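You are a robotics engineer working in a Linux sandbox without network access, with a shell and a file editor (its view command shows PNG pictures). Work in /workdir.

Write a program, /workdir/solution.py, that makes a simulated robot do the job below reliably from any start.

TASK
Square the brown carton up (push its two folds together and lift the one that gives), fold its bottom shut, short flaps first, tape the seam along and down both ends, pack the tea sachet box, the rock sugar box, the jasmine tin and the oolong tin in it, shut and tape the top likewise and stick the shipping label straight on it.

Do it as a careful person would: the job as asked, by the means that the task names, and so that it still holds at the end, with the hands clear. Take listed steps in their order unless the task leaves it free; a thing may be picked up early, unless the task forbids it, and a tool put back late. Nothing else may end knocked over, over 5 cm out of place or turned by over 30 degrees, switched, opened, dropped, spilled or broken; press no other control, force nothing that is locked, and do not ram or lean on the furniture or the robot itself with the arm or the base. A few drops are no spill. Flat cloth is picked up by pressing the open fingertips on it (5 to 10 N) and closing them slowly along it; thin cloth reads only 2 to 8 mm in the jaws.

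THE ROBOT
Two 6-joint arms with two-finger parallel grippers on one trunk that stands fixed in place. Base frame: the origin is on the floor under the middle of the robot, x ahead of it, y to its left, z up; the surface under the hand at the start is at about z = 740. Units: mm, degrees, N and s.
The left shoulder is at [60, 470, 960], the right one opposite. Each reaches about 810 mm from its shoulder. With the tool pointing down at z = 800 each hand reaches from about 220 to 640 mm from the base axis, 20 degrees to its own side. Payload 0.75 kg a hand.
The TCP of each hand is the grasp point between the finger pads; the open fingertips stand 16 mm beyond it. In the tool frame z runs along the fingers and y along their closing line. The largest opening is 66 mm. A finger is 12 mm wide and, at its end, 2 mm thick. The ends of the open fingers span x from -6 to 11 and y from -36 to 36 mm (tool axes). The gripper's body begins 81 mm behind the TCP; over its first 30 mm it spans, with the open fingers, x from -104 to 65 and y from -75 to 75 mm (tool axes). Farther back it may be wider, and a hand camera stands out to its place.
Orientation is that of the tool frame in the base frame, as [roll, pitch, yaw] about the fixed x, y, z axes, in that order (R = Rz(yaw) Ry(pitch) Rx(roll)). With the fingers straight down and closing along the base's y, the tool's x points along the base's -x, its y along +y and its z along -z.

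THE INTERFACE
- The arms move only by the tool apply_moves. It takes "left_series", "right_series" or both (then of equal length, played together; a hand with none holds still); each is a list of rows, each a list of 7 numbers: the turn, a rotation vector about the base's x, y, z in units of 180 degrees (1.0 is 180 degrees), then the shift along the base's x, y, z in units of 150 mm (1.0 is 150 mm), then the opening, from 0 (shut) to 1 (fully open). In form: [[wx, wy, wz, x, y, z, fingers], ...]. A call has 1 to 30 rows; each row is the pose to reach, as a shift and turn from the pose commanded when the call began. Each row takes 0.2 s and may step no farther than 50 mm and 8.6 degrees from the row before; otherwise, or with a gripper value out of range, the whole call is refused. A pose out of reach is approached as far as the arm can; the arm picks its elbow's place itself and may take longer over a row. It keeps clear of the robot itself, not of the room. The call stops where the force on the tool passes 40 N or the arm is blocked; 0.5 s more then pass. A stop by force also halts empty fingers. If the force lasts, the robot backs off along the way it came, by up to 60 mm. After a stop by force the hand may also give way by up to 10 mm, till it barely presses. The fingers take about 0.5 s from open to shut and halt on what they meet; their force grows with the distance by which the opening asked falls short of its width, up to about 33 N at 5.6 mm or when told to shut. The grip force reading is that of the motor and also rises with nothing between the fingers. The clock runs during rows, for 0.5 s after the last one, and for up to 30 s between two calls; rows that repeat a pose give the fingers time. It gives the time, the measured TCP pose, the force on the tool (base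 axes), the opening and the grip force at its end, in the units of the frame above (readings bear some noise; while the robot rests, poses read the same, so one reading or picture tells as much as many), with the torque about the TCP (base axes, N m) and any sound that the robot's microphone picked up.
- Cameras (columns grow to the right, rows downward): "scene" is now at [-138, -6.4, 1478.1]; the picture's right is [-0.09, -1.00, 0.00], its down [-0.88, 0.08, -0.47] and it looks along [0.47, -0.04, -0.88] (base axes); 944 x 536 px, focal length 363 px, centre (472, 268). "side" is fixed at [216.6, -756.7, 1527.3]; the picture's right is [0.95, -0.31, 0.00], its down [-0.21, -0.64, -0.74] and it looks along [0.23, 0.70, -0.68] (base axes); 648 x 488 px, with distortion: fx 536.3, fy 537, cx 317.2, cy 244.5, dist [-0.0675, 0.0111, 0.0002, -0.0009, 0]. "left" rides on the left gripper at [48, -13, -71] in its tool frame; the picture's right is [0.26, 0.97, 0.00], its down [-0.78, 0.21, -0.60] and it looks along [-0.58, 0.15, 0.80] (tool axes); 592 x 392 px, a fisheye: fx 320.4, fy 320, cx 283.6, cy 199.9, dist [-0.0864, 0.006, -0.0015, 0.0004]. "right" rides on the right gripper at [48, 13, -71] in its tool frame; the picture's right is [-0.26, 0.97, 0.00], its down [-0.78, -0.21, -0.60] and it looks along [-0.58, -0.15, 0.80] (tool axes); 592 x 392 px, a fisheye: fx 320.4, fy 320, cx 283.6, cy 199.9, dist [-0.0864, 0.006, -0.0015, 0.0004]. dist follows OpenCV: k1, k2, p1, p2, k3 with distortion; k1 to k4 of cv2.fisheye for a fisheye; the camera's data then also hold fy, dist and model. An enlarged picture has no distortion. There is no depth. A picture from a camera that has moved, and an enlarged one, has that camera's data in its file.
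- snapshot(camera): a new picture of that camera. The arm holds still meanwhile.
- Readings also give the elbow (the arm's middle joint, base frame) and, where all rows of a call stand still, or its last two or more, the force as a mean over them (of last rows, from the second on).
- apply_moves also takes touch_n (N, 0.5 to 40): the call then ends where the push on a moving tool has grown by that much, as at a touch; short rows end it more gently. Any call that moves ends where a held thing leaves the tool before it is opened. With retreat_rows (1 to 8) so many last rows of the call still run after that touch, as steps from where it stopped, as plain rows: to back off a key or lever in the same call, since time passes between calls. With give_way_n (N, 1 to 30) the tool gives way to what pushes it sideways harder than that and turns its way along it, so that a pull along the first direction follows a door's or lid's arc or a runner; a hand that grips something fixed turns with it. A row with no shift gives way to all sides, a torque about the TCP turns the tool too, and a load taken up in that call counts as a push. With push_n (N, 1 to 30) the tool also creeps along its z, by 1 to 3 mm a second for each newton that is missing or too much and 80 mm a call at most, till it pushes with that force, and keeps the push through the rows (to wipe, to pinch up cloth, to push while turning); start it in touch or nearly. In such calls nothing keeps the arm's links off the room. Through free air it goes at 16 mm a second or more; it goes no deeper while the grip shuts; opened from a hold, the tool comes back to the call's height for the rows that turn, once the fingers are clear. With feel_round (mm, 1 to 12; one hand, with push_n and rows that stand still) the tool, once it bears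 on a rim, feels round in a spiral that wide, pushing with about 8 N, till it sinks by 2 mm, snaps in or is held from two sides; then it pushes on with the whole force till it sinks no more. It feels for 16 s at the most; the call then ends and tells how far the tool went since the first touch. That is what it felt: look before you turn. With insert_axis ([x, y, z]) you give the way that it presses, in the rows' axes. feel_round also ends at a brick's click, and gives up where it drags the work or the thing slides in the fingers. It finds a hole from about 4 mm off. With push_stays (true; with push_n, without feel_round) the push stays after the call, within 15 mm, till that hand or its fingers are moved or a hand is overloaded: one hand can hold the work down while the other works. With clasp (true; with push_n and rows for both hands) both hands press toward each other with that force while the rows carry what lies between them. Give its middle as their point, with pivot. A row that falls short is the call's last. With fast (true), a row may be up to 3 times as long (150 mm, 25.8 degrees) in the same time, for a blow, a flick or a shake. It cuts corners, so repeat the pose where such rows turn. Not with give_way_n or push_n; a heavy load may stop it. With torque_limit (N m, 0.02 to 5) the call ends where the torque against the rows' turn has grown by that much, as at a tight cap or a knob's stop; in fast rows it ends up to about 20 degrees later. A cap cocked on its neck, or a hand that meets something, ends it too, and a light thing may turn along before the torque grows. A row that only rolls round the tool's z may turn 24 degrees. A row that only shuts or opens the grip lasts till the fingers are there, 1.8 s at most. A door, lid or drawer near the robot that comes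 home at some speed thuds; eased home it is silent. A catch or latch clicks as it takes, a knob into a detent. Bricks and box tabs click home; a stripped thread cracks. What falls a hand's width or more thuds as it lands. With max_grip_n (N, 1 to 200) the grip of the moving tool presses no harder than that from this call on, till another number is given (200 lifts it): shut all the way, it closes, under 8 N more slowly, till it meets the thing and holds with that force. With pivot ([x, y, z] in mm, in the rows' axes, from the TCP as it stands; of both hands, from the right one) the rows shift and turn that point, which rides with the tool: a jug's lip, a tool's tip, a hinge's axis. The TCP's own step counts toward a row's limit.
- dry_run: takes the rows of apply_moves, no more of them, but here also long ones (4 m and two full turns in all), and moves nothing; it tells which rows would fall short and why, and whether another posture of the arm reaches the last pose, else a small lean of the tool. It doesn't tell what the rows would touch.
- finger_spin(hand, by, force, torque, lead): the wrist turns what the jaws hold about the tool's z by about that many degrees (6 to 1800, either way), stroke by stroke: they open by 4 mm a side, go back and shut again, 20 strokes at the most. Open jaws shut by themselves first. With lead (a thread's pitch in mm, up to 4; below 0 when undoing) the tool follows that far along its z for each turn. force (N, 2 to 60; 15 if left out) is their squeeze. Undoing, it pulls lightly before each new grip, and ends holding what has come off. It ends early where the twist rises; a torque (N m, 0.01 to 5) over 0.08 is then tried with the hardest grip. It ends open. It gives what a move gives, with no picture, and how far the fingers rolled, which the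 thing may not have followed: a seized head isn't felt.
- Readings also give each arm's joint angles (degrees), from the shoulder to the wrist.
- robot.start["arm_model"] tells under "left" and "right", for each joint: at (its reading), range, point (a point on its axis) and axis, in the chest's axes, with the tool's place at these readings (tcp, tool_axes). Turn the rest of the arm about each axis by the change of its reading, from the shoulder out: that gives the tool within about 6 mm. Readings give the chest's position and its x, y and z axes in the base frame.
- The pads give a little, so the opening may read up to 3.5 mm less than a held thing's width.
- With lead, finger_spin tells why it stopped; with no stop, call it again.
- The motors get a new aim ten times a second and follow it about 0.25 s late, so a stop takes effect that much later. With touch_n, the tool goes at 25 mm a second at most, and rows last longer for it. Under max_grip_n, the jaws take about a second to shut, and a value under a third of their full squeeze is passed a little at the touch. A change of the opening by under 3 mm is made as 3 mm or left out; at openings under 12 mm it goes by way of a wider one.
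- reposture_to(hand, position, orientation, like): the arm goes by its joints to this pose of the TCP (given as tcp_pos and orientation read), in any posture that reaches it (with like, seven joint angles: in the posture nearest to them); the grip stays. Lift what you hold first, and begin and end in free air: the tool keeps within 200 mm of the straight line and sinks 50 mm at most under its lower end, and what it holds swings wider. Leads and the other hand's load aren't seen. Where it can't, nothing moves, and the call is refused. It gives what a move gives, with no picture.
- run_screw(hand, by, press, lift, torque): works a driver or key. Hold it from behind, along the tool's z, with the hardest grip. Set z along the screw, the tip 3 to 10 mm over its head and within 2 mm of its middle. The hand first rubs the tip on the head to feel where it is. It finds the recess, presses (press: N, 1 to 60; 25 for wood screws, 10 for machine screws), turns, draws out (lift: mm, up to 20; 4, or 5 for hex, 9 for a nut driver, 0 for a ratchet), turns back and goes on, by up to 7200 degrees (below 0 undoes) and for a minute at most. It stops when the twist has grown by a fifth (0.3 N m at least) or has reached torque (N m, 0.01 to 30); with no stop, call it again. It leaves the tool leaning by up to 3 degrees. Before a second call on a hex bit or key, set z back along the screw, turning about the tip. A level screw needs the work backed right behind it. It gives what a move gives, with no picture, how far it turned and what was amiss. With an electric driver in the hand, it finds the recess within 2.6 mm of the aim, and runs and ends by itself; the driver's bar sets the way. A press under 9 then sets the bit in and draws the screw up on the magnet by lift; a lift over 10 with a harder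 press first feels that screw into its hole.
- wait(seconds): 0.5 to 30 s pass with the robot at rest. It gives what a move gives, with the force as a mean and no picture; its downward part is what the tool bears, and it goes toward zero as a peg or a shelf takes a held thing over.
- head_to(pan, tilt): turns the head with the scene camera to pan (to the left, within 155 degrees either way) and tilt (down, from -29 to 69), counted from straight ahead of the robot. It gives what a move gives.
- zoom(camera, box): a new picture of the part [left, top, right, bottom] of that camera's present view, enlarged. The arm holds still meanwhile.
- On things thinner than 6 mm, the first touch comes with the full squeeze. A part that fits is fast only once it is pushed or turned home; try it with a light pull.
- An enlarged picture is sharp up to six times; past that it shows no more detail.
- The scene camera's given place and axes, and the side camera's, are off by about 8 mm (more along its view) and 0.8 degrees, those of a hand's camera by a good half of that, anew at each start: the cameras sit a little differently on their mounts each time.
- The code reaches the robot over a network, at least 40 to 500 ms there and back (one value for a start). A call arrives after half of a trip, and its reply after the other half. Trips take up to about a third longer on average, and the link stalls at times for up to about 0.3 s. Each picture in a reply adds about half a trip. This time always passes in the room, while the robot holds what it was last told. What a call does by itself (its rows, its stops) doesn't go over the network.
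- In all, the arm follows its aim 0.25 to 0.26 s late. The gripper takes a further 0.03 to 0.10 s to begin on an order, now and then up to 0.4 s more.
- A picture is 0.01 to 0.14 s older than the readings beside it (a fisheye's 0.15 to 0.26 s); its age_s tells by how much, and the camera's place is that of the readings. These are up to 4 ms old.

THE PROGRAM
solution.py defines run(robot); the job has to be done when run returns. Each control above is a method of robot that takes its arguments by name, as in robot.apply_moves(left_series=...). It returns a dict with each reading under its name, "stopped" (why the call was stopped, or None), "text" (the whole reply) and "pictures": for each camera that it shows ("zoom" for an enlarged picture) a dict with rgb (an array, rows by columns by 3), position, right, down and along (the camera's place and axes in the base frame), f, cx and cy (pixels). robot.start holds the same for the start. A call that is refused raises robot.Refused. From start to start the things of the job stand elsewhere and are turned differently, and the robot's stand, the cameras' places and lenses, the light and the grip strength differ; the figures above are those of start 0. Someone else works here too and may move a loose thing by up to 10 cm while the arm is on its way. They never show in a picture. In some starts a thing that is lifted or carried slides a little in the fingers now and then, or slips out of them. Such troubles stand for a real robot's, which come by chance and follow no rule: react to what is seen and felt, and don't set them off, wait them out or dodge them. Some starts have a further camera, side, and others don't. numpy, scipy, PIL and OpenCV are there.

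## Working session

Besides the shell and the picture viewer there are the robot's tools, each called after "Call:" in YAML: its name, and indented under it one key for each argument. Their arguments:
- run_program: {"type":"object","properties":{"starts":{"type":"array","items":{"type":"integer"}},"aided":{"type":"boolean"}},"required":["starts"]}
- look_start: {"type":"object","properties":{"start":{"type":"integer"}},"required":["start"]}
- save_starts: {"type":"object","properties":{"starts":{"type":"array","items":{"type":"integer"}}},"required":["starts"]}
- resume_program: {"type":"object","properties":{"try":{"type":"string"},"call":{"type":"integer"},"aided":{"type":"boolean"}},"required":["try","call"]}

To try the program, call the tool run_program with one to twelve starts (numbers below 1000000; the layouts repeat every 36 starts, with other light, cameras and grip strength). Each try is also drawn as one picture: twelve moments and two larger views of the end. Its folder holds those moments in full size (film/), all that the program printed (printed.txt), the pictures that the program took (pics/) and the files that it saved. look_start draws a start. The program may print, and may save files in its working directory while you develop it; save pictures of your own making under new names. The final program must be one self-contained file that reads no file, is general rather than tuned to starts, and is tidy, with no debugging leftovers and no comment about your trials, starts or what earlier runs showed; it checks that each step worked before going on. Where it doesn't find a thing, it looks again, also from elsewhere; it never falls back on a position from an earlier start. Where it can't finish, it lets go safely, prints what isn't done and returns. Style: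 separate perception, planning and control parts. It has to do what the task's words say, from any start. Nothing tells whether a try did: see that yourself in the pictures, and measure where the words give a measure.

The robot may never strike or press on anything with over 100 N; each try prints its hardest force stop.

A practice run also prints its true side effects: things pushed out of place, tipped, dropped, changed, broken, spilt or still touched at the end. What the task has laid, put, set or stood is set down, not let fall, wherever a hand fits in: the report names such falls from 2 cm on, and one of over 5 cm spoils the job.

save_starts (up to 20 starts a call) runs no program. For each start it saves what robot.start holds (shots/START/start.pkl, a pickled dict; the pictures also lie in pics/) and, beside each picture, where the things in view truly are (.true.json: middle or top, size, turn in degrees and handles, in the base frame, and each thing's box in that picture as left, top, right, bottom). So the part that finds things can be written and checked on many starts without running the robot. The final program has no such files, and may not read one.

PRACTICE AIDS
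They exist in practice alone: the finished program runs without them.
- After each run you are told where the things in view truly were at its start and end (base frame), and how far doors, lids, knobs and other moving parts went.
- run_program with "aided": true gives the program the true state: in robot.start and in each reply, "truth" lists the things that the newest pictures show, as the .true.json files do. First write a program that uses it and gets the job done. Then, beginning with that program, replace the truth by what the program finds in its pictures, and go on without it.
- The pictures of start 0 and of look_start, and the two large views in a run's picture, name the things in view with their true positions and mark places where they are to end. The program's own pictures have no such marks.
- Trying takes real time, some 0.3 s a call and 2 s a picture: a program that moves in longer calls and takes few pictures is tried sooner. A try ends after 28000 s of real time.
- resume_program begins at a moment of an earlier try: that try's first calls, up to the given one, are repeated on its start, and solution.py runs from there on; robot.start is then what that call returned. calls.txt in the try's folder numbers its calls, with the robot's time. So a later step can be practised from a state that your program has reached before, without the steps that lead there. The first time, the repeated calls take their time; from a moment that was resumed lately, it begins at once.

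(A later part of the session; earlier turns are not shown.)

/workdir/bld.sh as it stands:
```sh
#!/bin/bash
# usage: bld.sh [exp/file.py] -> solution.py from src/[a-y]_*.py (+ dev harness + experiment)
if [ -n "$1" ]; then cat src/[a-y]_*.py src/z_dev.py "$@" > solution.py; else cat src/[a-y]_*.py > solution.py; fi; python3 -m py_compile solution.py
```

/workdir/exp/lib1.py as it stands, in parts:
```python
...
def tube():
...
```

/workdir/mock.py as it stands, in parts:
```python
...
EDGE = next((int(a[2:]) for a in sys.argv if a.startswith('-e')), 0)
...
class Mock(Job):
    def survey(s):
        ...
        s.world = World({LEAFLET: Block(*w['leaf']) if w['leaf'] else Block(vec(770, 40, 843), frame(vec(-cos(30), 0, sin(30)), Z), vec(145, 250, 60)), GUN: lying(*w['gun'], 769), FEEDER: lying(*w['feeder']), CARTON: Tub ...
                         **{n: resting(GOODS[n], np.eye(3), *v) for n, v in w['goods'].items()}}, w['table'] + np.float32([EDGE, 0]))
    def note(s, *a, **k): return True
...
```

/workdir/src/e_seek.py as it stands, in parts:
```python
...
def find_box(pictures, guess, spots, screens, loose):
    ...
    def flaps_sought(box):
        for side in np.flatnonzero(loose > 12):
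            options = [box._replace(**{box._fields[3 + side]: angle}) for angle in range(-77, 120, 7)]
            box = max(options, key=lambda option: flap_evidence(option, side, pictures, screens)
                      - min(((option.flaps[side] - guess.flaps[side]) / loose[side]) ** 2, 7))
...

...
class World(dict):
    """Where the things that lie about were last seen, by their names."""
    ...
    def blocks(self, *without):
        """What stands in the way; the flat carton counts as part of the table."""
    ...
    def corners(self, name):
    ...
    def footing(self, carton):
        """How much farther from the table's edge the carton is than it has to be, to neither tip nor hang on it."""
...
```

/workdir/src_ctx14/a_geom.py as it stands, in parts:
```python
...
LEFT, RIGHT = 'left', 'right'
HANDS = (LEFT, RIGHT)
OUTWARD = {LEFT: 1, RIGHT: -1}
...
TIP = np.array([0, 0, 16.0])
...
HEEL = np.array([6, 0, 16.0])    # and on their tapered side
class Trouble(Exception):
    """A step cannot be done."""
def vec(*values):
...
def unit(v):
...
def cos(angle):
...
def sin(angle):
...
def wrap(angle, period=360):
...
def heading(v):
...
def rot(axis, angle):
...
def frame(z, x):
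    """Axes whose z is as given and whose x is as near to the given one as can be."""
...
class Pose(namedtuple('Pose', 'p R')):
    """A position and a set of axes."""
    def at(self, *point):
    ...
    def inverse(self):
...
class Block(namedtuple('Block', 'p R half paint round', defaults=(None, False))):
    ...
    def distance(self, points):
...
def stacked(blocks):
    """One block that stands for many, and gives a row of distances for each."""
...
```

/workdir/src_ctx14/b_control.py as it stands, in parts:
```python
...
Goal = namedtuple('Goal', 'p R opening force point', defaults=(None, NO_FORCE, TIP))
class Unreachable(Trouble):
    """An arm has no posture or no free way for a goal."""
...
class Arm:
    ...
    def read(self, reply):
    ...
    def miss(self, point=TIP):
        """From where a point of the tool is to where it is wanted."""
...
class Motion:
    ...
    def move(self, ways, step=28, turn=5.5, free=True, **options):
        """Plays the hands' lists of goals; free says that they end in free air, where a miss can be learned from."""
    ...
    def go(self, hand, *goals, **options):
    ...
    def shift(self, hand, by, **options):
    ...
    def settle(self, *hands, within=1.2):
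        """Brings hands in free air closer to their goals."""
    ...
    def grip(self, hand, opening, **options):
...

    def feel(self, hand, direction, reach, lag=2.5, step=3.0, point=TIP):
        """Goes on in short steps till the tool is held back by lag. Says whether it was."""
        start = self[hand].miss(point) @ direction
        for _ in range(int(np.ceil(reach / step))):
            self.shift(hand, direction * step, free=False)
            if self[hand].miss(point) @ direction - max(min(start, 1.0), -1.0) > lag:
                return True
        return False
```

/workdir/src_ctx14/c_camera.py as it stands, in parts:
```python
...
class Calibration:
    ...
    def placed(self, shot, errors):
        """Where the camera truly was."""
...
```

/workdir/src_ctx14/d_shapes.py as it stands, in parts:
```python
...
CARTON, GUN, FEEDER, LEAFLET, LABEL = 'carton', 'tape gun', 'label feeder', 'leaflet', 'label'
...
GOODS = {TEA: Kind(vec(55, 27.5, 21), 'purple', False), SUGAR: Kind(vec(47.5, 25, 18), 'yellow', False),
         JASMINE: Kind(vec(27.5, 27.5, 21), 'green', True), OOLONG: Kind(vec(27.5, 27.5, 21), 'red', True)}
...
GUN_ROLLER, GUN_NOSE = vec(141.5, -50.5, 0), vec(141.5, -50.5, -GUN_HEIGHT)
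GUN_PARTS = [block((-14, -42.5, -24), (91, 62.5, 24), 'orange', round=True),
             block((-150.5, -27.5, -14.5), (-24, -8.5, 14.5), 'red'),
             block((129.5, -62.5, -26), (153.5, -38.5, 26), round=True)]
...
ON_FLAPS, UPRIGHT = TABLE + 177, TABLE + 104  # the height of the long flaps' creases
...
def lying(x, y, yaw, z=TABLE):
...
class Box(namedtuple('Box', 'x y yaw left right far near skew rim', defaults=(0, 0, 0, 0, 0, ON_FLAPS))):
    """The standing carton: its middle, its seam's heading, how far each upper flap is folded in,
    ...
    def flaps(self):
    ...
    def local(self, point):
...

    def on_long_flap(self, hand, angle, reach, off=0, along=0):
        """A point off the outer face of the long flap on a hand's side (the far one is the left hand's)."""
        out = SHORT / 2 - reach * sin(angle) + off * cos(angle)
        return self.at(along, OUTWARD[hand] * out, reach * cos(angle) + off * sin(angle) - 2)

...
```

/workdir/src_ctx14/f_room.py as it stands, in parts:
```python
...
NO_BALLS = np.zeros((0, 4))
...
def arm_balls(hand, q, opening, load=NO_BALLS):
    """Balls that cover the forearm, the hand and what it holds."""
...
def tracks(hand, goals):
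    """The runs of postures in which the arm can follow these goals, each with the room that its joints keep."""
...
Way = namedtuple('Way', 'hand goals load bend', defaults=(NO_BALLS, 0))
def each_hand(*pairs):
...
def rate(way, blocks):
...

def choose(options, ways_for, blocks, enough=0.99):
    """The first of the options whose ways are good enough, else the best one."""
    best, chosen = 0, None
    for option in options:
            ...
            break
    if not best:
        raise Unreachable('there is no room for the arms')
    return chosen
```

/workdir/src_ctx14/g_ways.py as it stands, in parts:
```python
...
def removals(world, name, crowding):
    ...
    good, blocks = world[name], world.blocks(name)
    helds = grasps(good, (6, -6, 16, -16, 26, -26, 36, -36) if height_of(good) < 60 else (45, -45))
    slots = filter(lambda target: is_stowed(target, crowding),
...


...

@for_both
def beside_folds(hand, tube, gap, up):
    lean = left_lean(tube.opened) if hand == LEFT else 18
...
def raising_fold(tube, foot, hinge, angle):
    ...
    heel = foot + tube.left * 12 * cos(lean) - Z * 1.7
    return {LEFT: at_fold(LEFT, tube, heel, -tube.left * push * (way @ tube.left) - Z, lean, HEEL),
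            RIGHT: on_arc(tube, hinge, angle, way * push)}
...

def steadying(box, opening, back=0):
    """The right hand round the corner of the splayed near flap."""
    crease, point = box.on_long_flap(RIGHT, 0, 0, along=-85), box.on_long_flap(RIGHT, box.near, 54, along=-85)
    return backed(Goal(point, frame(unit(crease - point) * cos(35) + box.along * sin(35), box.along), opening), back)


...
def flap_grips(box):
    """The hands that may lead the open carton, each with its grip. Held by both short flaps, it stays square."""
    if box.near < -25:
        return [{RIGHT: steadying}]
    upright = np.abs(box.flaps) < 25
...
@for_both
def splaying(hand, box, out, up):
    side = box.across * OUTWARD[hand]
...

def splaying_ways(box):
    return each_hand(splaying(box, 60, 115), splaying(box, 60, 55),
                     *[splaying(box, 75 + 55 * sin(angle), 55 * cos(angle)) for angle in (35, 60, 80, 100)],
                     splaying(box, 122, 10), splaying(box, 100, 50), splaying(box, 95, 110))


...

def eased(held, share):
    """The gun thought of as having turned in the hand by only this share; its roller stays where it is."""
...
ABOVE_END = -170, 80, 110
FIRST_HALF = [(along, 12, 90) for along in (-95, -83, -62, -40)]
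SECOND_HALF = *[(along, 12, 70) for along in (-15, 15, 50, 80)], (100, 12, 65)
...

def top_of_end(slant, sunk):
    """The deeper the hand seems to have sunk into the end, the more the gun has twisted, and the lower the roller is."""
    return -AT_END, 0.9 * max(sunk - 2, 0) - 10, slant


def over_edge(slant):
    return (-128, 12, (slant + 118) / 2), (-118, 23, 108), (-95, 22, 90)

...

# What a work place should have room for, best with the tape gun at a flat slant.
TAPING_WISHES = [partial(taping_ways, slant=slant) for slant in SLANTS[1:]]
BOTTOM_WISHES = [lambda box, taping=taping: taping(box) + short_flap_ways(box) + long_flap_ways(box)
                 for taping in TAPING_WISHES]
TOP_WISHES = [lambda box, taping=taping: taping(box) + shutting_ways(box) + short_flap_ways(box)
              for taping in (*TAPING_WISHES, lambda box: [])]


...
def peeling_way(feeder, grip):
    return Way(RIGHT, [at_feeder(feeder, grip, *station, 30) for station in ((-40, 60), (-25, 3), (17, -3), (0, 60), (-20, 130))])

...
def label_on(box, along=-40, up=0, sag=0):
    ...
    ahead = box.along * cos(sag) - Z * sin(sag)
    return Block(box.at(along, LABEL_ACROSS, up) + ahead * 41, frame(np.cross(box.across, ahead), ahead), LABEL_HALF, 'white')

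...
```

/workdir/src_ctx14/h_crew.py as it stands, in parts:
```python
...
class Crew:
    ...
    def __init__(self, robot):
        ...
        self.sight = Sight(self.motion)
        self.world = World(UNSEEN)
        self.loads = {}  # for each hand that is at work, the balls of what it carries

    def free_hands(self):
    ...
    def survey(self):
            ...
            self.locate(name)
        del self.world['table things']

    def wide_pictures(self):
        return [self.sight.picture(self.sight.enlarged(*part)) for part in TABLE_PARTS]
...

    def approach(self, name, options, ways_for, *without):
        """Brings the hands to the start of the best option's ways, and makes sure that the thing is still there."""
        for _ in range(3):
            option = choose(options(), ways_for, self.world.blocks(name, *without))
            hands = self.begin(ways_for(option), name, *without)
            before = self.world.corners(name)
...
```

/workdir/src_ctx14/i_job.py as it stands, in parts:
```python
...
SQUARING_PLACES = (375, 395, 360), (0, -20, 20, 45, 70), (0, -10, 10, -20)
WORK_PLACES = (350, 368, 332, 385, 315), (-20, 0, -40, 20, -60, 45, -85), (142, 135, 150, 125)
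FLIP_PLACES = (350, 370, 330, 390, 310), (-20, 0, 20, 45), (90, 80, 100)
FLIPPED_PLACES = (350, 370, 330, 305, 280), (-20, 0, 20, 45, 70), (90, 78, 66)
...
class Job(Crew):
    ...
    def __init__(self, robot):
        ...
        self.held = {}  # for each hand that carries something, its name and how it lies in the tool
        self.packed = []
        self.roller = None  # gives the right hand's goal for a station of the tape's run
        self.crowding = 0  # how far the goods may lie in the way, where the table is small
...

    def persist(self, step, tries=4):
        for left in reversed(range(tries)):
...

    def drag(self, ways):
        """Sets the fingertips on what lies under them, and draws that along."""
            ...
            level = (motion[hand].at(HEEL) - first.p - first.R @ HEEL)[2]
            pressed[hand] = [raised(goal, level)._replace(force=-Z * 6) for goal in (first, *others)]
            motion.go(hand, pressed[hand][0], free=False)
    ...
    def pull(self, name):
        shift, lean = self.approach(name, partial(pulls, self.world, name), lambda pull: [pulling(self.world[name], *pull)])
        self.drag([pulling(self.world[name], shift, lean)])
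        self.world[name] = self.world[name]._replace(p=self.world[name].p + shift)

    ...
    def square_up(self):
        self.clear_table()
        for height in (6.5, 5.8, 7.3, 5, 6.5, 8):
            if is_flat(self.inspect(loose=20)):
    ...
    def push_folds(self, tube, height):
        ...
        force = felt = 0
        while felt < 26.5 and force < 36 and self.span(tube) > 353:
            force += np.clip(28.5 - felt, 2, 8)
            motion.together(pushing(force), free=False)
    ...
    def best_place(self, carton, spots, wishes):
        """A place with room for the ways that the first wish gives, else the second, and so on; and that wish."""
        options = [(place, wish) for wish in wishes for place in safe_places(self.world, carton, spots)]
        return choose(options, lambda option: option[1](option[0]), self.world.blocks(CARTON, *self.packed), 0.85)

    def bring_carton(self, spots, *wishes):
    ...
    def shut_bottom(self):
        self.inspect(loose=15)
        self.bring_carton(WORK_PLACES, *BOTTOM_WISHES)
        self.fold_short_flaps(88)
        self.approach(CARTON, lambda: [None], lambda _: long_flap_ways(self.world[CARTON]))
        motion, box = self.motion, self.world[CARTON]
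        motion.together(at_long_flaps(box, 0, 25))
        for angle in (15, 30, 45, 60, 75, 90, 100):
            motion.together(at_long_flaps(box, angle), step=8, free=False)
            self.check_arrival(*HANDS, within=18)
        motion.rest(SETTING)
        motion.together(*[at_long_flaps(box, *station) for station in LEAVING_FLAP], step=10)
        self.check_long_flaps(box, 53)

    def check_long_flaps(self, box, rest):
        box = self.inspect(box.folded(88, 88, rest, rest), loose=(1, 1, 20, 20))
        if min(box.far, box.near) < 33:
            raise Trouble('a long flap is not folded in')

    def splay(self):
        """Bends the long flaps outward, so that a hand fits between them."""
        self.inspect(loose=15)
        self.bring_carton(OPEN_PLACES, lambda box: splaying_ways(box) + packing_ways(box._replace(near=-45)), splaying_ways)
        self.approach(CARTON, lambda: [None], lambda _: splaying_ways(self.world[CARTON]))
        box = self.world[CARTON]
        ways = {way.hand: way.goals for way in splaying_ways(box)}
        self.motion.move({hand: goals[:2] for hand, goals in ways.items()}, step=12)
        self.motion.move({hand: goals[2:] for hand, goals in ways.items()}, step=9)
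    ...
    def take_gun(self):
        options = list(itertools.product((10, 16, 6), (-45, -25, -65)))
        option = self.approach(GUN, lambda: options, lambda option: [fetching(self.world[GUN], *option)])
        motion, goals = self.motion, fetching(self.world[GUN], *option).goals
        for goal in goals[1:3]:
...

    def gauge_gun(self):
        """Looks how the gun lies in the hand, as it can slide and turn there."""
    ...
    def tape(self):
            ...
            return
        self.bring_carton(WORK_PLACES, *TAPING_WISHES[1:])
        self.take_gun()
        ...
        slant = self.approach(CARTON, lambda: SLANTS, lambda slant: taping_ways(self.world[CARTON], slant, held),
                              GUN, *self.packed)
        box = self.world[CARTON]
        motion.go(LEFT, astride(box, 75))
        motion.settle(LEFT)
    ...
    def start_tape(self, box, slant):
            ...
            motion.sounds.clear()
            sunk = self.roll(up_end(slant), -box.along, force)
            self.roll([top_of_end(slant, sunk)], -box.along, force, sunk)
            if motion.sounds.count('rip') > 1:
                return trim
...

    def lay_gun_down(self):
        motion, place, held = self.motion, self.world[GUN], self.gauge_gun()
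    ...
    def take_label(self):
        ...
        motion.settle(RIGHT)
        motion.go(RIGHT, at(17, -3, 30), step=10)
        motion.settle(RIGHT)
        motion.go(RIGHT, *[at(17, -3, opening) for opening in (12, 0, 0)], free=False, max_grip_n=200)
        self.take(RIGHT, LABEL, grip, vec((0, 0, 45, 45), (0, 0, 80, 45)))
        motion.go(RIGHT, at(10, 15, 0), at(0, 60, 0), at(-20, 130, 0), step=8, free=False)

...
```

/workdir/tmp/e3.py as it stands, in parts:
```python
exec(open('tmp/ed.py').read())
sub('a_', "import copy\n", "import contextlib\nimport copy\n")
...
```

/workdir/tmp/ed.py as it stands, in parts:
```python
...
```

```bash
cd /workdir; cat > tmp/e16.py <<'EOF'
exec(open('tmp/ed.py').read())
# 2 flaps
sub('e_seek', """            options = [box._replace(**{box._fields[3 + side]: angle}) for angle in range(-77, 120, 7)]
""", """            angles = range(-77, 120, 7) if guess.flaps[side] < 80 else guess.flaps[side] + np.arange(-42, 36, 7)
            options = [box._replace(**{box._fields[3 + side]: angle}) for angle in angles]
""")
# 9 feel
sub('b', '''        """Goes on in short steps till the tool is held back by lag. Says whether it was."""
        start = self[hand].miss(point) @ direction
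        for _ in range(int(np.ceil(reach / step))):
            self.shift(hand, direction * step, free=False)
            if self[hand].miss(point) @ direction - max(min(start, 1.0), -1.0) > lag:
                return True
''', '''        """Goes on in short steps till the tool is held back. Says whether it was."""
        arm = self[hand]
        start, force = np.clip(arm.miss(point) @ direction, -1, 1), arm.force
        for _ in range(int(np.ceil(reach / step))):
            self.shift(hand, direction * step, free=False)
            if arm.miss(point) @ direction - start > 2.5 or (force - arm.force) @ direction > 9:
                return True
''')
sub('b', "def feel(self, hand, direction, reach, lag=2.5, step=3.0, point=TIP):", "def feel(self, hand, direction, reach, step=3.0, point=TIP):")
sub('i', "for height in (6.5, 5.8, 7.3, 5, 6.5, 8):", "for height in (5.8, 6.5, 5.2, 7.3, 5.8, 8):")
sub('i', """        while felt < 26.5 and force < 36 and self.span(tube) > 353:
            force += np.clip(28.5 - felt, 2, 8)""", """        while felt < 26 and force < 36 and self.span(tube) > 353:
            force += np.clip(28 - felt, 2, 8)""")
sub('g', "-tube.left * push * (way @ tube.left) - Z, lean, HEEL)", "-tube.left * push * (way @ tube.left) - Z * 3, lean, HEEL)")
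sub('i', "def persist(self, step, tries=4):", "def persist(self, step, tries=5):")
# 1 bottom
sub('i', """        self.fold_short_flaps(88)
        self.approach""", """        if min(self.world[CARTON].flaps[:2]) < 80:
            self.fold_short_flaps(88)
        self.approach""")
sub('i', "self.check_arrival(*HANDS, within=18)", "self.check_arrival(*HANDS, within=30)")
sub('i', "within=18)", "within=24)", 3)
# 4
sub('i', "(-20, 0, 20, 45), (90, 80, 100)", "(-20, 0, 20, 45), (85, 78, 92)")
# 7 pulls
sub('i', "    def drag(self, ways):", "    def drag(self, ways, force=6):")
sub('i', "._replace(force=-Z * 6) for goal in (first, *others)]", "._replace(force=-Z * force) for goal in (first, *others)]")
sub('i', "        self.drag([pulling(self.world[name], shift, lean)])\n", """        self.drag([pulling(self.world[name], shift, lean)], min(7 + 4 * self.pulled.count(name), 15))
        self.pulled.append(name)
""")
sub('i', "        self.packed = []\n        self.roller", "        self.packed, self.pulled = [], []\n        self.roller")
sub('g', "(6, -6, 16, -16, 26, -26, 36, -36)", "(6, -6, 16, -16, 26, -26, 36, -36, 46, -46)")
# 3 splay
sub('g', '''def steadying(box, opening, back=0):
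    """The right hand round the corner of the splayed near flap."""
    crease, point = box.on_long_flap(RIGHT, 0, 0, along=-85), box.on_long_flap(RIGHT, box.near, 54, along=-85)
    return backed(Goal(point, frame(unit(crease - point) * cos(35) + box.along * sin(35), box.along), opening), back)
''', '''def is_splayed(box, hand):
    return box.long_flap(hand) < -33


def steadying(box, opening, back=0, hand=RIGHT):
    """A hand round the corner of its splayed long flap."""
    crease, point = (box.on_long_flap(hand, box.long_flap(hand), reach, along=85 * OUTWARD[hand]) for reach in (0, 54))
    inward = box.along * -OUTWARD[hand]
    return backed(Goal(point, frame(unit(crease - point) * cos(35) + inward * sin(35), inward), opening), back)
''')
sub('d', '''    def on_long_flap(self, hand, angle, reach, off=0, along=0):
        """A point off the outer face of the long flap on a hand's side (the far one is the left hand's)."""
''', '''    def long_flap(self, hand):
        return self.far if hand == LEFT else self.near

    def on_long_flap(self, hand, angle, reach, off=0, along=0):
        """A point off the outer face of the long flap on a hand's side."""
''')
sub('g', '''@for_both
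def splaying(hand, box, out, up):''', '''def splaying(hand, box, out, up):''')
sub('g', '''def splaying_ways(box):
    return each_hand(splaying(box, 60, 115), splaying(box, 60, 55),
                     *[splaying(box, 75 + 55 * sin(angle), 55 * cos(angle)) for angle in (35, 60, 80, 100)],
                     splaying(box, 122, 10), splaying(box, 100, 50), splaying(box, 95, 110))
''', '''def splaying_way(hand, box):
    """The hand bends its long flap out from inside. If that is out already, the hand holds the carton by it."""
    if is_splayed(box, hand):
        return Way(hand, [steadying(box, 50, 76, hand), steadying(box, 50, 0, hand)])
    inward = max(box.long_flap(hand) - 8, 0)
    out, up = 60 - 75 * sin(inward), 75 * cos(inward) - 20
    arc = [(75 + 55 * sin(angle), 55 * cos(angle)) for angle in (35, 60, 80, 100)]
    return Way(hand, [splaying(hand, box, *station)
                      for station in ((out, 115), (out, up), (62, 55), *arc, (122, 10), (100, 50), (95, 110))])


def splaying_ways(box):
    return [splaying_way(hand, box) for hand in HANDS]
''')
sub('i', '''        self.inspect(loose=15)
        self.bring_carton(OPEN_PLACES, lambda box: splaying_ways(box) + packing_ways(box._replace(near=-45)), splaying_ways)
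        self.approach(CARTON, lambda: [None], lambda _: splaying_ways(self.world[CARTON]))
        box = self.world[CARTON]
        ways = {way.hand: way.goals for way in splaying_ways(box)}
        self.motion.move({hand: goals[:2] for hand, goals in ways.items()}, step=12)
        self.motion.move({hand: goals[2:] for hand, goals in ways.items()}, step=9)
        box = self.inspect(box._replace(far=-48, near=-48), loose=(5, 5, 20, 20))
        if max(box.far, box.near) > -35:
            raise Trouble('a long flap is not bent out')

    def pack(self):
        self.inspect()
        self.clear_table()
        self.bring_carton(OPEN_PLACES, packing_ways)
        self.approach(CARTON, lambda: [None], lambda _: packing_ways(self.world[CARTON])[:1], *self.packed)
        self.motion.go(RIGHT, steadying(self.world[CARTON], 50, 76))
        self.pinch(RIGHT, steadying(self.world[CARTON], 50))
        self.loads[RIGHT] = NO_BALLS
        self.locate(CARTON, loose=3)
        for name in self.unpacked():
            self.put_in(name, BERTHS[name])
        self.release(RIGHT, 40)
        self.motion.go(RIGHT, backed(self.motion[RIGHT].goal, 70), step=14)
        self.check_contents()
''', '''        box = self.inspect(loose=15)
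        if all(is_splayed(box, hand) for hand in HANDS):
            return
        self.bring_carton(OPEN_PLACES, lambda box: splaying_ways(box) + packing_ways(box._replace(near=-45)), splaying_ways)
        self.approach(CARTON, lambda: [None], lambda _: splaying_ways(self.world[CARTON]), *self.packed)
        box = self.world[CARTON]
        ways = {hand: goals for hand, goals, *_ in splaying_ways(box) if not is_splayed(box, hand)}
        with self.steadied(*set(HANDS) - set(ways)):
            self.motion.move({hand: goals[:2] for hand, goals in ways.items()}, step=12)
            self.motion.move({hand: goals[2:] for hand, goals in ways.items()}, step=9)
        box = self.inspect(box._replace(far=-45, near=-45), loose=(5, 5, 20, 20))
        if not all(is_splayed(box, hand) for hand in HANDS):
            raise Trouble('a long flap is not bent out')

    @contextlib.contextmanager
    def steadied(self, *hands):
        """These hands hold the light carton by their splayed flaps meanwhile."""
        for hand in hands:
            self.motion.go(hand, steadying(self.world[CARTON], 50, 76, hand))
            self.pinch(hand, steadying(self.world[CARTON], 50, 0, hand))
            self.loads[hand] = NO_BALLS
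        yield
        for hand in hands:
            self.release(hand, 40)
            self.motion.go(hand, backed(self.motion[hand].goal, 70), step=14)

    def pack(self):
        self.splay()
        self.clear_table()
        self.bring_carton(OPEN_PLACES, packing_ways)
        self.approach(CARTON, lambda: [None], lambda _: packing_ways(self.world[CARTON])[:1], *self.packed)
        with self.steadied(RIGHT):
            self.locate(CARTON, loose=3)
            for name in self.unpacked():
                self.put_in(name, BERTHS[name])
        self.check_contents()
''')
sub('g', "    if box.near < -25:\n", "    if is_splayed(box, RIGHT):\n")
# 5 tape
sub('g', '''def top_of_end(slant, sunk):
    """The deeper the hand seems to have sunk into the end, the more the gun has twisted, and the lower the roller is."""
    return -AT_END, 0.9 * max(sunk - 2, 0) - 10, slant
''', '''def roller_drop(slant, sunk):
    """A hand that seems to have sunk into the end has had the gun twisted in its grip. The roller is so much lower."""
    out, up, _ = rot(Z, 180 - slant) @ (GUN_ROLLER - GUN_GRASP.p)
    return np.sqrt(out ** 2 + up ** 2 - (out - max(sunk - 1.5, 0)) ** 2) - abs(up)
''')
sub('g', "rot(Z, 180 - slant) @ (GUN", "rot(Z, 180 - slant) @ (GUN")
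sub('i', '''            sunk = self.roll(up_end(slant), -box.along, force)
            self.roll([top_of_end(slant, sunk)], -box.along, force, sunk)
''', '''            self.roll_up(box, slant, force)
''')
sub('i', '''    def lay_gun_down(self):''', '''    def roll_up(self, box, slant, force):
        """Rolls up the first end till the roller is close under the edge."""
        arm, sunk = self.motion[RIGHT], self.roll(up_end(slant), -box.along, force)
        for _ in range(3):
            along, _, up = box.local(arm.at(arm.goal.point))
            drop = roller_drop(slant, along + AT_END)
            if up - drop > -19:
                break
            sunk = self.roll([(-AT_END, drop - 12, slant)], -box.along, force, sunk)

    def lay_gun_down(self):''')
sub('g', "for along in (-95, -83, -62, -40)]", "for along in (-100, -85, -62, -40)]")
sub('g', "(-118, 23, 108), (-95, 22, 90)", "(-118, 23, 108), (-100, 22, 90)")
# 6 label
sub('i', '''        motion.go(RIGHT, at(17, -3, 30), step=10)
        motion.settle(RIGHT)
        motion.go(RIGHT, *[at(17, -3, opening) for opening in (12, 0, 0)], free=False, max_grip_n=200)
''', '''        motion.go(RIGHT, at(13, -1, 30), step=10)
        motion.settle(RIGHT)
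        motion.go(RIGHT, at(13, 3, 12), at(13, 9, 0), at(13, 9, 0), free=False, max_grip_n=200)
        self.check_width(RIGHT, 0, LABEL, 3.5)
''')
sub('i', "motion.go(RIGHT, at(10, 15, 0), at(0, 60, 0)", "motion.go(RIGHT, at(9, 20, 0), at(0, 60, 0)")
sub('g', "(17, -3), (0, 60)", "(13, -1), (0, 60)")
sub('g', "+ ahead * 41,", "+ ahead * 45,")
EOF
python3 tmp/e16.py && ./bld.sh && cat > tmp/t.py <<'EOF'
exec(open('tmp/w.py').read())
for sl in (150,142,134,125): print(sl, rot(Z,180-sl)@(GUN_ROLLER-GUN_GRASP.p), rot(Z,sl-180)@(GUN_ROLLER-GUN_GRASP.p), 198*cos(sl+9.5), 198*sin(sl+9.5), [round(roller_drop(sl,p)) for p in (0,5,10,18,30)])
EOF
python3 tmp/t.py
```

```text
150 [186.  69.   4.] [ 153. -126.    4.] -185.46109347118272 69.34106148937457 [0, 9, 19, 34, 51]
142 [174.  95.   4.] [ 134. -146.    4.] -174.0057883070691 94.47743453140251 [0, 6, 14, 26, 40]
134 [159. 118.   4.] [ 112. -163.    4.] -159.16365840220902 117.77491177676556 [0, 5, 11, 20, 31]
125 [139. 141.   4.] [  85. -179.    4.] -138.78003433137047 141.22358893252795 [0, 3, 8, 15, 23]
```

```bash
cd /workdir; cat > tmp/tp2.py <<'EOF'
exec(open('tmp/w.py').read())
import sys, time
for s in map(int, sys.argv[1].split(',')):
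    W = world(s); blocks = W.blocks(CARTON, *GOODS); box = Box(350, 0, 142, 88, 88, 53, 45, 0, UPRIGHT); t0 = time.process_time(); out = []
    print(s, 'feeder', iv(W[FEEDER].p[:2]), int(heading(W[FEEDER].R[:, 0])), 'leaflet', iv(W[LEAFLET].p), iv(W[LEAFLET].half), 'gun', iv(W[GUN].p), int(heading(W[GUN].R[:,0])), 'footing', W.footing(box))
    print('   ', why(taping_ways(box, 134)[0], blocks), len(blocks))
    for p in places(box, (350, 325, 300, 375), (-20, 20, 60, 100, -60, -100), (142, 152, 162, 130, 118)):
        f = W.footing(p)
        if f < -25: continue
        r = rate_all(taping_ways(p, 134), blocks, 0.3)
        if r > 0.3: out.append('%s f%.0f r%.1f/%.1f' % (iv(p[:3]), f, r, rate_all(shutting_ways(p) + short_flap_ways(p), blocks)))
    print('   ', ' '.join(out), '%.0f' % (time.process_time() - t0), flush=True)
EOF
export OMP_NUM_THREADS=1; (python3 tmp/tp2.py 23,26 > tmp/a.txt &  python3 tmp/tp2.py 30,35 > tmp/b.txt; wait); cat tmp/a.txt tmp/b.txt; grep -n "def footing" -A12 src/e_seek.py
```

```text
23 feeder (610,-208) -13 leaflet (828,171,846) (145,250,60) gun (430,-388,769) 5 footing 42.0
    r: room 18 gap -27@8/76 blk8 9
    (325,-20,130) f17 r0.7/0.5 (350,20,152) f42 r0.4/0.7 (375,20,152) f67 r0.8/0.2 (325,-60,130) f17 r0.4/0.0 (350,-20,162) f42 r0.8/0.9 (300,-20,130) f-8 r0.7/0.3 (375,-20,162) f67 r0.4/0.0 (350,20,162) f42 r0.7/0.0 (300,-60,130) f-8 r0.7/0.4 (350,60,142) f42 r0.3/0.7 (325,60,142) f17 r0.7/0.8 (325,-100,142) f17 r0.3/0.3 (350,60,152) f42 r1.0/0.0 (375,60,152) f67 r1.0/0.0 (350,100,152) f42 r1.0/0.0 (375,100,152) f67 r0.9/0.0 8
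26 feeder (585,-196) 6 leaflet (749,118,846) (145,250,60) gun (430,-376,769) 5 footing 57.67057592621933
    r: room 18 gap -36@11/76 blk7 9
    (325,-60,130) f32 r0.4/0.0 (300,-20,130) f7 r0.7/0.3 (350,20,162) f58 r0.7/0.0 (300,-60,130) f7 r0.7/0.4 (350,60,152) f58 r1.0/0.0 (375,60,152) f83 r1.0/0.0 (350,100,152) f59 r1.0/0.0 (375,100,152) f84 r0.9/0.0 7
30 feeder (484,-384) 17 leaflet (659,-52,842) (145,248,60) gun (474,-561,769) 3 footing 76.06262352639217
    r: room 18 gap -63@10/76 blk3 9
    (300,-20,130) f26 r0.7/0.3 (300,-60,130) f27 r0.5/0.4 7
35 feeder (555,-220) -14 leaflet (770,199,843) (145,265,60) gun (416,-413,769) -4 footing 62.0
    r: room 18 gap -35@10/76 blk7 9
    (350,20,152) f62 r1.0/0.7 (375,20,152) f87 r1.0/0.2 (350,-20,162) f62 r0.8/0.9 (375,-20,162) f87 r0.4/0.0 (350,20,162) f62 r0.7/0.0 (300,-60,130) f12 r0.6/0.4 (375,-60,162) f87 r0.7/0.0 (350,60,142) f62 r0.8/0.7 (325,60,142) f37 r0.7/0.8 (375,60,142) f87 r0.9/0.5 (350,60,152) f62 r1.0/0.0 (375,60,152) f87 r1.0/0.0 (350,100,152) f62 r1.0/0.0 (375,100,152) f87 r0.9/0.0 8
227:    def footing(self, carton):
228-        """How much farther from the table's edge the carton is than it has to be, to neither tip nor hang on it."""
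229-        walls = [crease for crease, _ in carton.creases()[2:]] if isinstance(carton, Box) and carton.rim == ON_FLAPS else []
230-        return min([self.inland(carton) - 68, *[self.inland(wall) - 12 for wall in walls]])
231-
232-    def in_box(self, point):
233-        box = self.get(CARTON)
234-        return isinstance(box, Box) and (np.abs(box.local(point)[:2]) < vec(LONG, SHORT) / 2).all()
235-
236-    def floor(self, point):
237-        """The height of what a thing at this point would rest on."""
238-        carton = self.get(CARTON)
239-        if is_flat(carton) and (np.abs(carton.pose().inverse().at(*point)) < vec(185, np.inf, 125)).all():
```

```bash
cd /workdir; cat > tmp/e17.py <<'EOF'
exec(open('tmp/ed.py').read())
sub('f', '''def choose(options, ways_for, blocks, enough=0.99):
    """The first of the options whose ways are good enough, else the best one."""
    best, chosen = 0, None''', '''def choose(options, ways_for, blocks, enough=0.99, least=0):
    """The first of the options whose ways are good enough, else the best one."""
    best, chosen = least, None''')
sub('f', "    if not best:\n        raise Unreachable('there is no room for the arms')", "    if best == least:\n        raise Unreachable('there is no room for the arms')")
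sub('h', "def approach(self, name, options, ways_for, *without):", "def approach(self, name, options, ways_for, *without, enough=0.99):")
sub('h', "self.world.blocks(name, *without))\n            hands", "self.world.blocks(name, *without), enough)\n            hands")
sub('i', '''        options = [(place, wish) for wish in wishes for place in safe_places(self.world, carton, spots)]
        return choose(options, lambda option: option[1](option[0]), self.world.blocks(CARTON, *self.packed), 0.85)
''', '''        safe, blocks = safe_places(self.world, carton, spots), self.world.blocks(CARTON, *self.packed)
        for least, wish in itertools.product((0.55, 0), wishes):
            with contextlib.suppress(Unreachable):
                return choose(safe, wish, blocks, 0.85, least), wish
        raise Unreachable('there is no place for the carton')
''')
sub('i', "WORK_PLACES = (350, 368, 332, 385, 315), (-20, 0, -40, 20, -60, 45, -85), (142, 135, 150, 125)", "WORK_PLACES = (350, 370, 330, 315, 300), (-20, 0, -40, 20, -60, 45, 65), (142, 135, 152, 128, 161)")
sub('i', "                              GUN, *self.packed)\n        box = self.world[CARTON]\n        motion.go(LEFT, astride", "                              GUN, *self.packed, enough=0.45)\n        box = self.world[CARTON]\n        motion.go(LEFT, astride")
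sub('g', '''# What a work place should have room for, best with the tape gun at a flat slant.
TAPING_WISHES = [partial(taping_ways, slant=slant) for slant in SLANTS[1:]]
BOTTOM_WISHES = [lambda box, taping=taping: taping(box) + short_flap_ways(box) + long_flap_ways(box)
                 for taping in TAPING_WISHES]
TOP_WISHES = [lambda box, taping=taping: taping(box) + shutting_ways(box) + short_flap_ways(box)
              for taping in (*TAPING_WISHES, lambda box: [])]
''', '''def wishes_for(*works):
    """What a place should have room for: these works and the taping that follows them, or else the works alone."""
    tapings = [partial(taping_ways, slant=slant) for slant in SLANTS[1:3]]
    return [lambda box, each=each: [way for work in each for way in work(box)]
            for each in (*[(taping, *works) for taping in tapings], works)]


BOTTOM_WISHES = wishes_for(short_flap_ways, long_flap_ways)
TOP_WISHES = wishes_for(shutting_ways, short_flap_ways)
TAPING_WISHES = [partial(taping_ways, slant=slant) for slant in SLANTS[2:]]
''')
sub('i', "*TAPING_WISHES[1:])", "*TAPING_WISHES)")
sub('g', '''def eased(held, share):''', '''FETCHES = list(itertools.product((10, 16, 6), (-45, -25, -65)))
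GUN_RETURNS = list(itertools.product((1, 0.66, 0.33), (0, 20, -20), (0, 25, -25, 45, -45), (1, -1)))


def returning(gun, home, share, lean, pitch, roll):
    """The handle is taken from above and led a share of the way to the gun's home, while its nose slides along."""
    held = Pose(vec(-85, -17.8, 0), rot(X, lean) @ rot(Y, pitch) @ frame(-Z, X * roll)).inverse()
    turn = wrap(heading(home.R[:, 0]) - heading(gun.R[:, 0]))
    goals = [holding(Pose(gun.p + (home.p - gun.p) * part, rot(Z, turn * part) @ gun.R), held, 44)
             for part in np.linspace(0, share, 7)]
    return Way(RIGHT, [raised(goals[0], 70), goals[0], *[raised(goal, 6)._replace(opening=0) for goal in goals],
                       goals[-1]._replace(opening=0), raised(goals[-1], 70)])


def eased(held, share):''')
sub('i', '''        options = list(itertools.product((10, 16, 6), (-45, -25, -65)))
        option = self.approach(GUN, lambda: options, lambda option: [fetching(self.world[GUN], *option)])
''', '''        for _ in range(3):
            gun = self.locate(GUN)
            if any(rate(fetching(gun, *option), self.world.blocks(GUN))[0] > 0.2 for option in FETCHES):
                break
            self.return_gun()
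        option = self.approach(GUN, lambda: FETCHES, lambda option: [fetching(self.world[GUN], *option)])
''')
sub('i', '''    def gauge_gun(self):''', '''    def return_gun(self):
        """Brings a gun that lies awkwardly, as after a fall, back toward where it was first seen."""
        def way(option):
            return returning(self.world[GUN], self.first_seen[GUN], *option)

        goals = way(self.approach(GUN, lambda: GUN_RETURNS, lambda option: [way(option)], enough=0.6)).goals
        self.motion.go(RIGHT, goals[1], step=12, free=False)
        self.motion.grip(RIGHT, 0, max_grip_n=200)
        self.check_width(RIGHT, 24, GUN, 8)
        self.motion.go(RIGHT, *goals[2:-1], step=12, turn=4, free=False)
        self.release(RIGHT, 44)
        self.motion.go(RIGHT, goals[-1], step=15)
        self.park()

    def gauge_gun(self):''')
sub('h', "        del self.world['table things']\n", "        del self.world['table things']\n        self.first_seen = dict(self.world)\n")
sub('h', "        self.world = World(UNSEEN)\n", "        self.world = World(UNSEEN)\n        self.first_seen = {}\n")
s = open('mock.py').read()
s = s.replace("w['table'] + np.float32([EDGE, 0]))", "w['table'] + np.float32([EDGE, 0])); s.first_seen = dict(s.world)")
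open('mock.py', 'w').write(s)
EOF
python3 tmp/e17.py && ./bld.sh && cat > tmp/t.py <<'EOF'
exec(open('tmp/w.py').read())
rng = np.random.default_rng(1)
for s in (1, 1, 1, 5, 9, 20, 30, 26, 2, 18, 11, 7):
    W = world(s); W[CARTON] = Box(350, -20, 142, 88, 88, 53, 53); home = W[GUN]; blocks = W.blocks(GUN)
    for k in range(3):
        gun = lying(*(home.p[:2] + vec(60, -10) + rng.normal(size=2) * 50), rng.uniform(-180, 180), 769); out = []
        if stacked(blocks).distance(np.vstack([p.corners() for p in placed(gun, GUN_PARTS)])).min() < 0: continue
        t0 = time.process_time(); g0 = gun
        for n in range(4):
            r = max(rate(fetching(gun, *o), blocks)[0] for o in FETCHES); out.append('r%.1f' % r)
            if r > .2: break
            try: o = choose(GUN_RETURNS, lambda o: [returning(gun, home, *o)], blocks, .6)
            except Unreachable: out.append('NONE'); break
            out.append(o); turn = wrap(heading(home.R[:, 0]) - heading(gun.R[:, 0])); gun = Pose(gun.p + (home.p - gun.p) * o[0], rot(Z, turn * o[0]) @ gun.R)
        print(s, iv(home.p[:2]), int(heading(home.R[:, 0])), '<-', iv(g0.p[:2]), int(heading(g0.R[:, 0])), out, '%.0f' % (time.process_time() - t0), flush=True)
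for s in range(36):
    W = world(s); W[CARTON] = Box(350, -20, 142, 88, 88, 53, 53); print(s, '%.1f' % max(rate(fetching(W[GUN], *o), W.blocks(GUN))[0] for o in FETCHES), end='; ')
EOF
OMP_NUM_THREADS=1 python3 tmp/t.py; grep -n "def seek" -A32 src/e_seek.py; grep -n "def find_gun\b" -A12 src/e_seek.py
```

```text
1 (573,-515) 6 <- (650,-484) -128 ['r0.0', 'NONE'] 2
1 (573,-515) 6 <- (567,-480) -27 ['r1.0'] 0
1 (573,-515) 6 <- (647,-524) 13 ['r0.9'] 0
1 (573,-515) 6 <- (596,-534) -70 ['r0.3'] 0
1 (573,-515) 6 <- (662,-523) -34 ['r1.0'] 0
1 (573,-515) 6 <- (497,-620) 14 ['r0.5'] 0
5 (430,-480) 5 <- (469,-479) 169 ['r0.0', (1, 0, 0, 1), 'r1.0'] 0
5 (430,-480) 5 <- (471,-388) 150 ['r0.0', (1, 0, 0, 1), 'r1.0'] 0
9 (430,-520) 5 <- (523,-556) -14 ['r1.0'] 0
20 (442,-514) 18 <- (518,-565) 108 ['r0.0', (1, 0, 0, 1), 'r0.8'] 0
30 (474,-561) 3 <- (580,-572) -10 ['r1.0'] 0
30 (474,-561) 3 <- (518,-568) 52 ['r0.0', (1, 0, 0, 1), 'r1.0'] 0
26 (430,-376) 5 <- (441,-441) -78 ['r0.0', (1, 0, 0, -1), 'r1.0'] 0
26 (430,-376) 5 <- (467,-374) 109 ['r0.0', (1, 0, 0, -1), 'r1.0'] 1
26 (430,-376) 5 <- (408,-373) -6 ['r1.0'] 0
2 (343,-683) 2 <- (388,-734) 32 ['r0.0', (1, 0, 0, 1), 'r0.3'] 0
2 (343,-683) 2 <- (416,-648) 150 ['r0.0', (1, 0, 0, 1), 'r0.3'] 1
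2 (343,-683) 2 <- (329,-699) 57 ['r0.0', (1, 0, 0, 1), 'r0.3'] 0
18 (496,-524) 7 <- (595,-524) -103 ['r0.0', (1, 0, 0, -1), 'r1.0'] 1
18 (496,-524) 7 <- (496,-490) 117 ['r0.0', (1, 0, 0, 1), 'r1.0'] 0
18 (496,-524) 7 <- (524,-534) -65 ['r0.7'] 0
11 (414,-391) 10 <- (497,-357) -37 ['r0.9'] 0
11 (414,-391) 10 <- (469,-414) -28 ['r1.0'] 0
11 (414,-391) 10 <- (361,-408) -43 ['r0.0', (1, 0, 0, -1), 'r1.0'] 0
7 (414,-491) 10 <- (403,-484) -24 ['r1.0'] 0
0 0.8; 1 1.0; 2 0.3; 3 1.0; 4 1.0; 5 1.0; 6 1.0; 7 1.0; 8 0.9; 9 1.0; 10 1.0; 11 1.0; 12 1.0; 13 0.9; 14 0.8; 15 1.0; 16 0.8; 17 1.0; 18 1.0; 19 1.0; 20 0.8; 21 1.0; 22 1.0; 23 1.0; 24 1.0; 25 1.0; 26 1.0; 27 1.0; 28 0.9; 29 0.5; 30 1.0; 31 1.0; 32 1.0; 33 1.0; 34 1.0; 35 1.0; 254:    def seek(self, name, pictures, loose):
255-        """The thing as the pictures show it, or None; loose is how uncertain the carton's folds are."""
256-        guess, screens = self.get(name), self.blocks(name)
257-        if name in GOODS:
258-            spots = self.spots(name, pictures, GOODS[name].paint, 25, 400)
259-            return find_good(GOODS[name], pictures, spots, self.floor, screens, guess)
260-        if name == GUN:
261-            spots = self.spots(name, pictures, 'orange', 40, 2500)
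262-            return find_pose(GUN_PARTS, TABLE + GUN_HEIGHT, pictures, guess, spots, screens)
263-        if name == FEEDER:
264-            return find_pose(FEEDER_PARTS, TABLE, pictures, guess, self.spots(name, pictures, 'dark', 50, 3000), screens)
265-        height = self.corners(name)[:, 2].mean() - TABLE if guess else BOARD
266-        spots = self.spots(name, pictures[-1:], 'card', height, 12000)[:1]
267-        return (find_box if isinstance(guess, Box) else find_tube)(pictures, guess, spots, screens, loose)
```

```bash
cd /workdir; export OMP_NUM_THREADS=1; cat > tmp/t.py <<'EOF'
exec(open('tmp/w.py').read())
W = world(4); blocks = W.blocks(CARTON)
for far, near in ((-45, -5), (-5, -45), (65, -45), (-45, 40), (0,0)):
    b = Box(340, 25, 134, 0, 0, far, near, 0, UPRIGHT)
    ways = splaying_ways(b)
    print(far, near, [why(w, blocks) for w in ways], [round(rate_all(splaying_ways(p), blocks), 1) for p in places(b, *OPEN_PLACES)[:12]])
    qs = [[t[0] for t in tracks(w.hand, w.goals)] for w in ways]
    qs = [next(r for r in q if np.allclose(r[0][0], rate(w, blocks)[1])) if rate(w, blocks)[0] else None for q, w in zip(qs, ways)]
    if all(qs):
        g = []
        for i, (qa, ga) in enumerate(qs[0] if far > -33 else qs[0][-1:]):
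            for qb, gb in (qs[1][-1:] if near < -33 else qs[1] if far < -33 else qs[1][i:i+1]):
                A, B = arm_balls(LEFT, qa, ga.opening, NO_BALLS), arm_balls(RIGHT, qb, gb.opening, NO_BALLS)
                g.append((np.linalg.norm(A[:, None, :3] - B[:, :3], axis=2) - A[:, 3:] - B[:, 3]).min())
        print('    arms gap', min(g))
EOF
python3 tmp/t.py; (python3 mock.py 23,30 > tmp/a.txt & python3 mock.py 26,34 > tmp/b.txt; wait); cat tmp/a.txt tmp/b.txt
```

```text
-45 -5 ['l: room 24 gap 113@4/5 blk0 | room 24 gap 113@4/5 blk0', 'r: room 10 gap 64@11/21 blk0'] [1, 1, 1, 1, 1, 1, np.float64(0.9), 1, 1, np.float64(0.1), np.float64(0.2), 0]
    arms gap 139.99002467304047
-5 -45 ['l: room 19 gap 171@11/21 blk1', 'r: room 17 gap 113@4/5 blk0'] [1, 1, 1, 1, 1, 1, 1, 1, 1, 1, 1, 1]
    arms gap 132.83835128279983
65 -45 ['l: room 17 gap 133@5/26 blk0', 'r: room 17 gap 113@4/5 blk0'] [1, 1, 1, 1, 1, 1, 1, 1, 1, 1, 1, 1]
    arms gap 76.19147533030451
-45 40 ['l: room 24 gap 113@4/5 blk0 | room 24 gap 113@4/5 blk0', 'r: room 6 gap 64@14/24 blk0'] [np.float64(0.8), 0, np.float64(1.0), np.float64(0.3), 1, 0, np.float64(0.8), np.float64(0.5), 1, np.float64(0.0), 0, 0]
    arms gap 101.47173645638709
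0 0 ['l: room 19 gap 171@11/21 blk1', 'r: room 10 gap 64@11/21 blk0'] [1, 1, 1, 1, 1, 1, np.float64(0.9), 1, 1, np.float64(0.1), np.float64(0.2), 0]
    arms gap -8.377223398316218
23 ok calls 604 rows 7153 cpu 78 shut_bottom/arms:-0 splay/arms:-8 shut_top/arms:-1  square(375,0,0)!0.5 stand_(330,-20,135) S142 turn_o(350,-20,90)!0.8 turn_o(350,-20,85) slide splay(340,25,134) lead shut_t(350,-20,161)!0.6 lead S142 label(350,-20,142) slide
30 ok calls 656 rows 7837 cpu 134 shut_bottom/arms:-0 splay/arms:-8 shut_top/arms:-1 tape/stand:-5 label/stand:-4  square(360,0,0)!0.5 stand_(300,-20,135) S150 turn_o(350,-20,90) turn_o(350,-20,85) slide splay(340,25,134) lead shut_t(350,-20,142)2 lead tape(300,-40,128) slide S134 label(350,-20,142) slide
26 ok calls 587 rows 6842 cpu 121 shut_bottom/arms:-0 splay/arms:-8 shut_top/arms:-1  square(375,0,0)!0.5 stand_(315,-40,135) S142 turn_o(350,-20,90) turn_o(350,-20,85) slide splay(340,25,134) lead shut_t(350,-20,142)2 lead tape(315,-40,128) slide S150
34 ok calls 605 rows 6980 cpu 62 shut_bottom/arms:-0 splay/arms:-8 shut_top/arms:-1  square(375,0,0)!0.5 stand_(350,-20,142) S150 turn_o(350,-20,90) turn_o(350,-20,85) slide splay(340,25,134) lead shut_t(350,-20,142) lead S142
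```

```bash
cd /workdir; export OMP_NUM_THREADS=1; python3 - <<'EOF'
exec(open('tmp/ed.py').read())
sub('i', "WORK_PLACES = (350, 370, 330, 315, 300),", "WORK_PLACES = (350, 370, 335, 320, 308),")
EOF
cat > tmp/t.py <<'EOF'
exec(open('tmp/w.py').read())
import sys
class J(Job):
    def __init__(s, W): s.world = W; s.packed = []
for s in range(int(sys.argv[1]), 36, 2):
    W = world(s); j = J(W); out = []; t0 = time.process_time()
    for rim, wishes in ((ON_FLAPS, BOTTOM_WISHES), (UPRIGHT, TOP_WISHES)):
        box = Box(350, 0, 142, 0, 0, *((0, 0) if rim == ON_FLAPS else (-45, -45)), 0, rim); W[CARTON] = box
        p, w = j.best_place(box, WORK_PLACES, wishes); k = wishes.index(w); out.append('%s w%d r%.1f' % (iv(p[:3]), k, rate_all(w(p), W.blocks(CARTON))))
        if k == 2:
            p, w = j.best_place(box, WORK_PLACES, TAPING_WISHES); out.append('then %s w%d r%.1f' % (iv(p[:3]), TAPING_WISHES.index(w), rate_all(w(p), W.blocks(CARTON))))
        out.append('S%d |' % choose(SLANTS, lambda sl: taping_ways(p, sl), W.blocks(CARTON, GUN), 0.45))
    print(s, *out, '%.0f' % (time.process_time() - t0), flush=True)
EOF
(python3 tmp/t.py 0 > tmp/a.txt & python3 tmp/t.py 1 > tmp/b.txt; wait); cat tmp/a.txt tmp/b.txt | sort -n
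```

```text
0 (350,-20,142) w0 r1.0 S150 | (350,-20,142) w0 r1.0 S150 | 1
1 (350,-20,142) w0 r1.0 S150 | (350,-20,142) w0 r1.0 S142 | 2
2 (350,-20,142) w0 r1.0 S150 | (350,-20,142) w0 r1.0 S150 | 1
3 (350,-20,142) w0 r1.0 S150 | (350,-20,142) w0 r1.0 S150 | 1
4 (350,-20,142) w0 r1.0 S150 | (350,-20,142) w0 r0.9 S142 | 1
5 (350,-20,142) w0 r1.0 S150 | (350,0,142) w0 r0.9 S142 | 2
6 (350,-20,142) w0 r1.0 S150 | (350,-20,152) w0 r0.9 S142 | 2
7 (350,-20,142) w0 r1.0 S150 | (350,-20,142) w0 r0.9 S142 | 2
8 (350,-20,142) w0 r1.0 S150 | (350,-20,142) w0 r1.0 S142 | 1
9 (350,-20,142) w0 r1.0 S150 | (350,-20,142) w0 r1.0 S150 | 1
10 (350,-20,142) w0 r1.0 S150 | (350,-20,142) w0 r0.9 S142 | 1
11 (350,0,142) w0 r0.9 S142 | (350,0,152) w0 r0.9 S142 | 4
12 (350,-20,142) w0 r1.0 S150 | (350,-20,142) w0 r1.0 S150 | 1
13 (350,-20,142) w0 r1.0 S150 | (350,-20,142) w0 r1.0 S142 | 1
14 (350,-20,142) w0 r1.0 S150 | (350,-20,142) w0 r1.0 S142 | 1
15 (350,-20,142) w0 r1.0 S150 | (350,-20,142) w0 r1.0 S142 | 1
16 (350,-20,142) w0 r1.0 S150 | (350,0,142) w0 r0.9 S142 | 1
17 (350,-20,142) w0 r1.0 S150 | (350,-20,142) w0 r0.9 S142 | 1
18 (350,-20,142) w0 r1.0 S150 | (350,0,142) w0 r0.9 S142 | 2
19 (350,-20,142) w0 r1.0 S150 | (350,-20,142) w0 r0.9 S142 | 1
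20 (350,-20,142) w0 r1.0 S150 | (350,-20,142) w0 r0.9 S142 | 1
21 (370,-20,142) w0 r1.0 S150 | (370,-20,142) w0 r0.9 S150 | 1
22 (350,-20,142) w0 r1.0 S150 | (335,-40,135) w0 r0.7 S150 | 10
23 (335,-20,135) w0 r0.9 S142 | (335,45,152) w0 r0.6 S142 | 15
24 (350,-20,142) w0 r1.0 S150 | (350,-20,142) w0 r1.0 S142 | 1
25 (350,-20,142) w0 r1.0 S150 | (350,0,142) w0 r0.9 S142 | 1
26 (308,-20,135) w0 r1.0 S150 | (335,45,152) w1 r0.6 S134 | 27
27 (350,-20,142) w0 r1.0 S150 | (350,0,152) w0 r0.9 S142 | 3
28 (350,-20,142) w0 r1.0 S150 | (350,-20,142) w0 r1.0 S150 | 1
29 (350,-20,142) w0 r1.0 S150 | (350,-20,142) w0 r1.0 S150 | 1
30 (308,0,135) w0 r1.0 S142 | (350,-20,142) w2 r1.0 then (308,-40,128) w0 r0.9 S134 | 30
31 (350,-20,142) w0 r1.0 S150 | (350,-20,142) w0 r1.0 S142 | 1
32 (350,-20,142) w0 r1.0 S150 | (350,-20,142) w0 r1.0 S150 | 1
33 (350,-20,142) w0 r1.0 S150 | (350,-20,142) w0 r1.0 S150 | 1
34 (350,-20,142) w0 r1.0 S150 | (350,-20,142) w0 r0.9 S142 | 1
35 (335,0,152) w0 r1.0 S150 | (350,-40,161) w0 r0.7 S142 | 22
```

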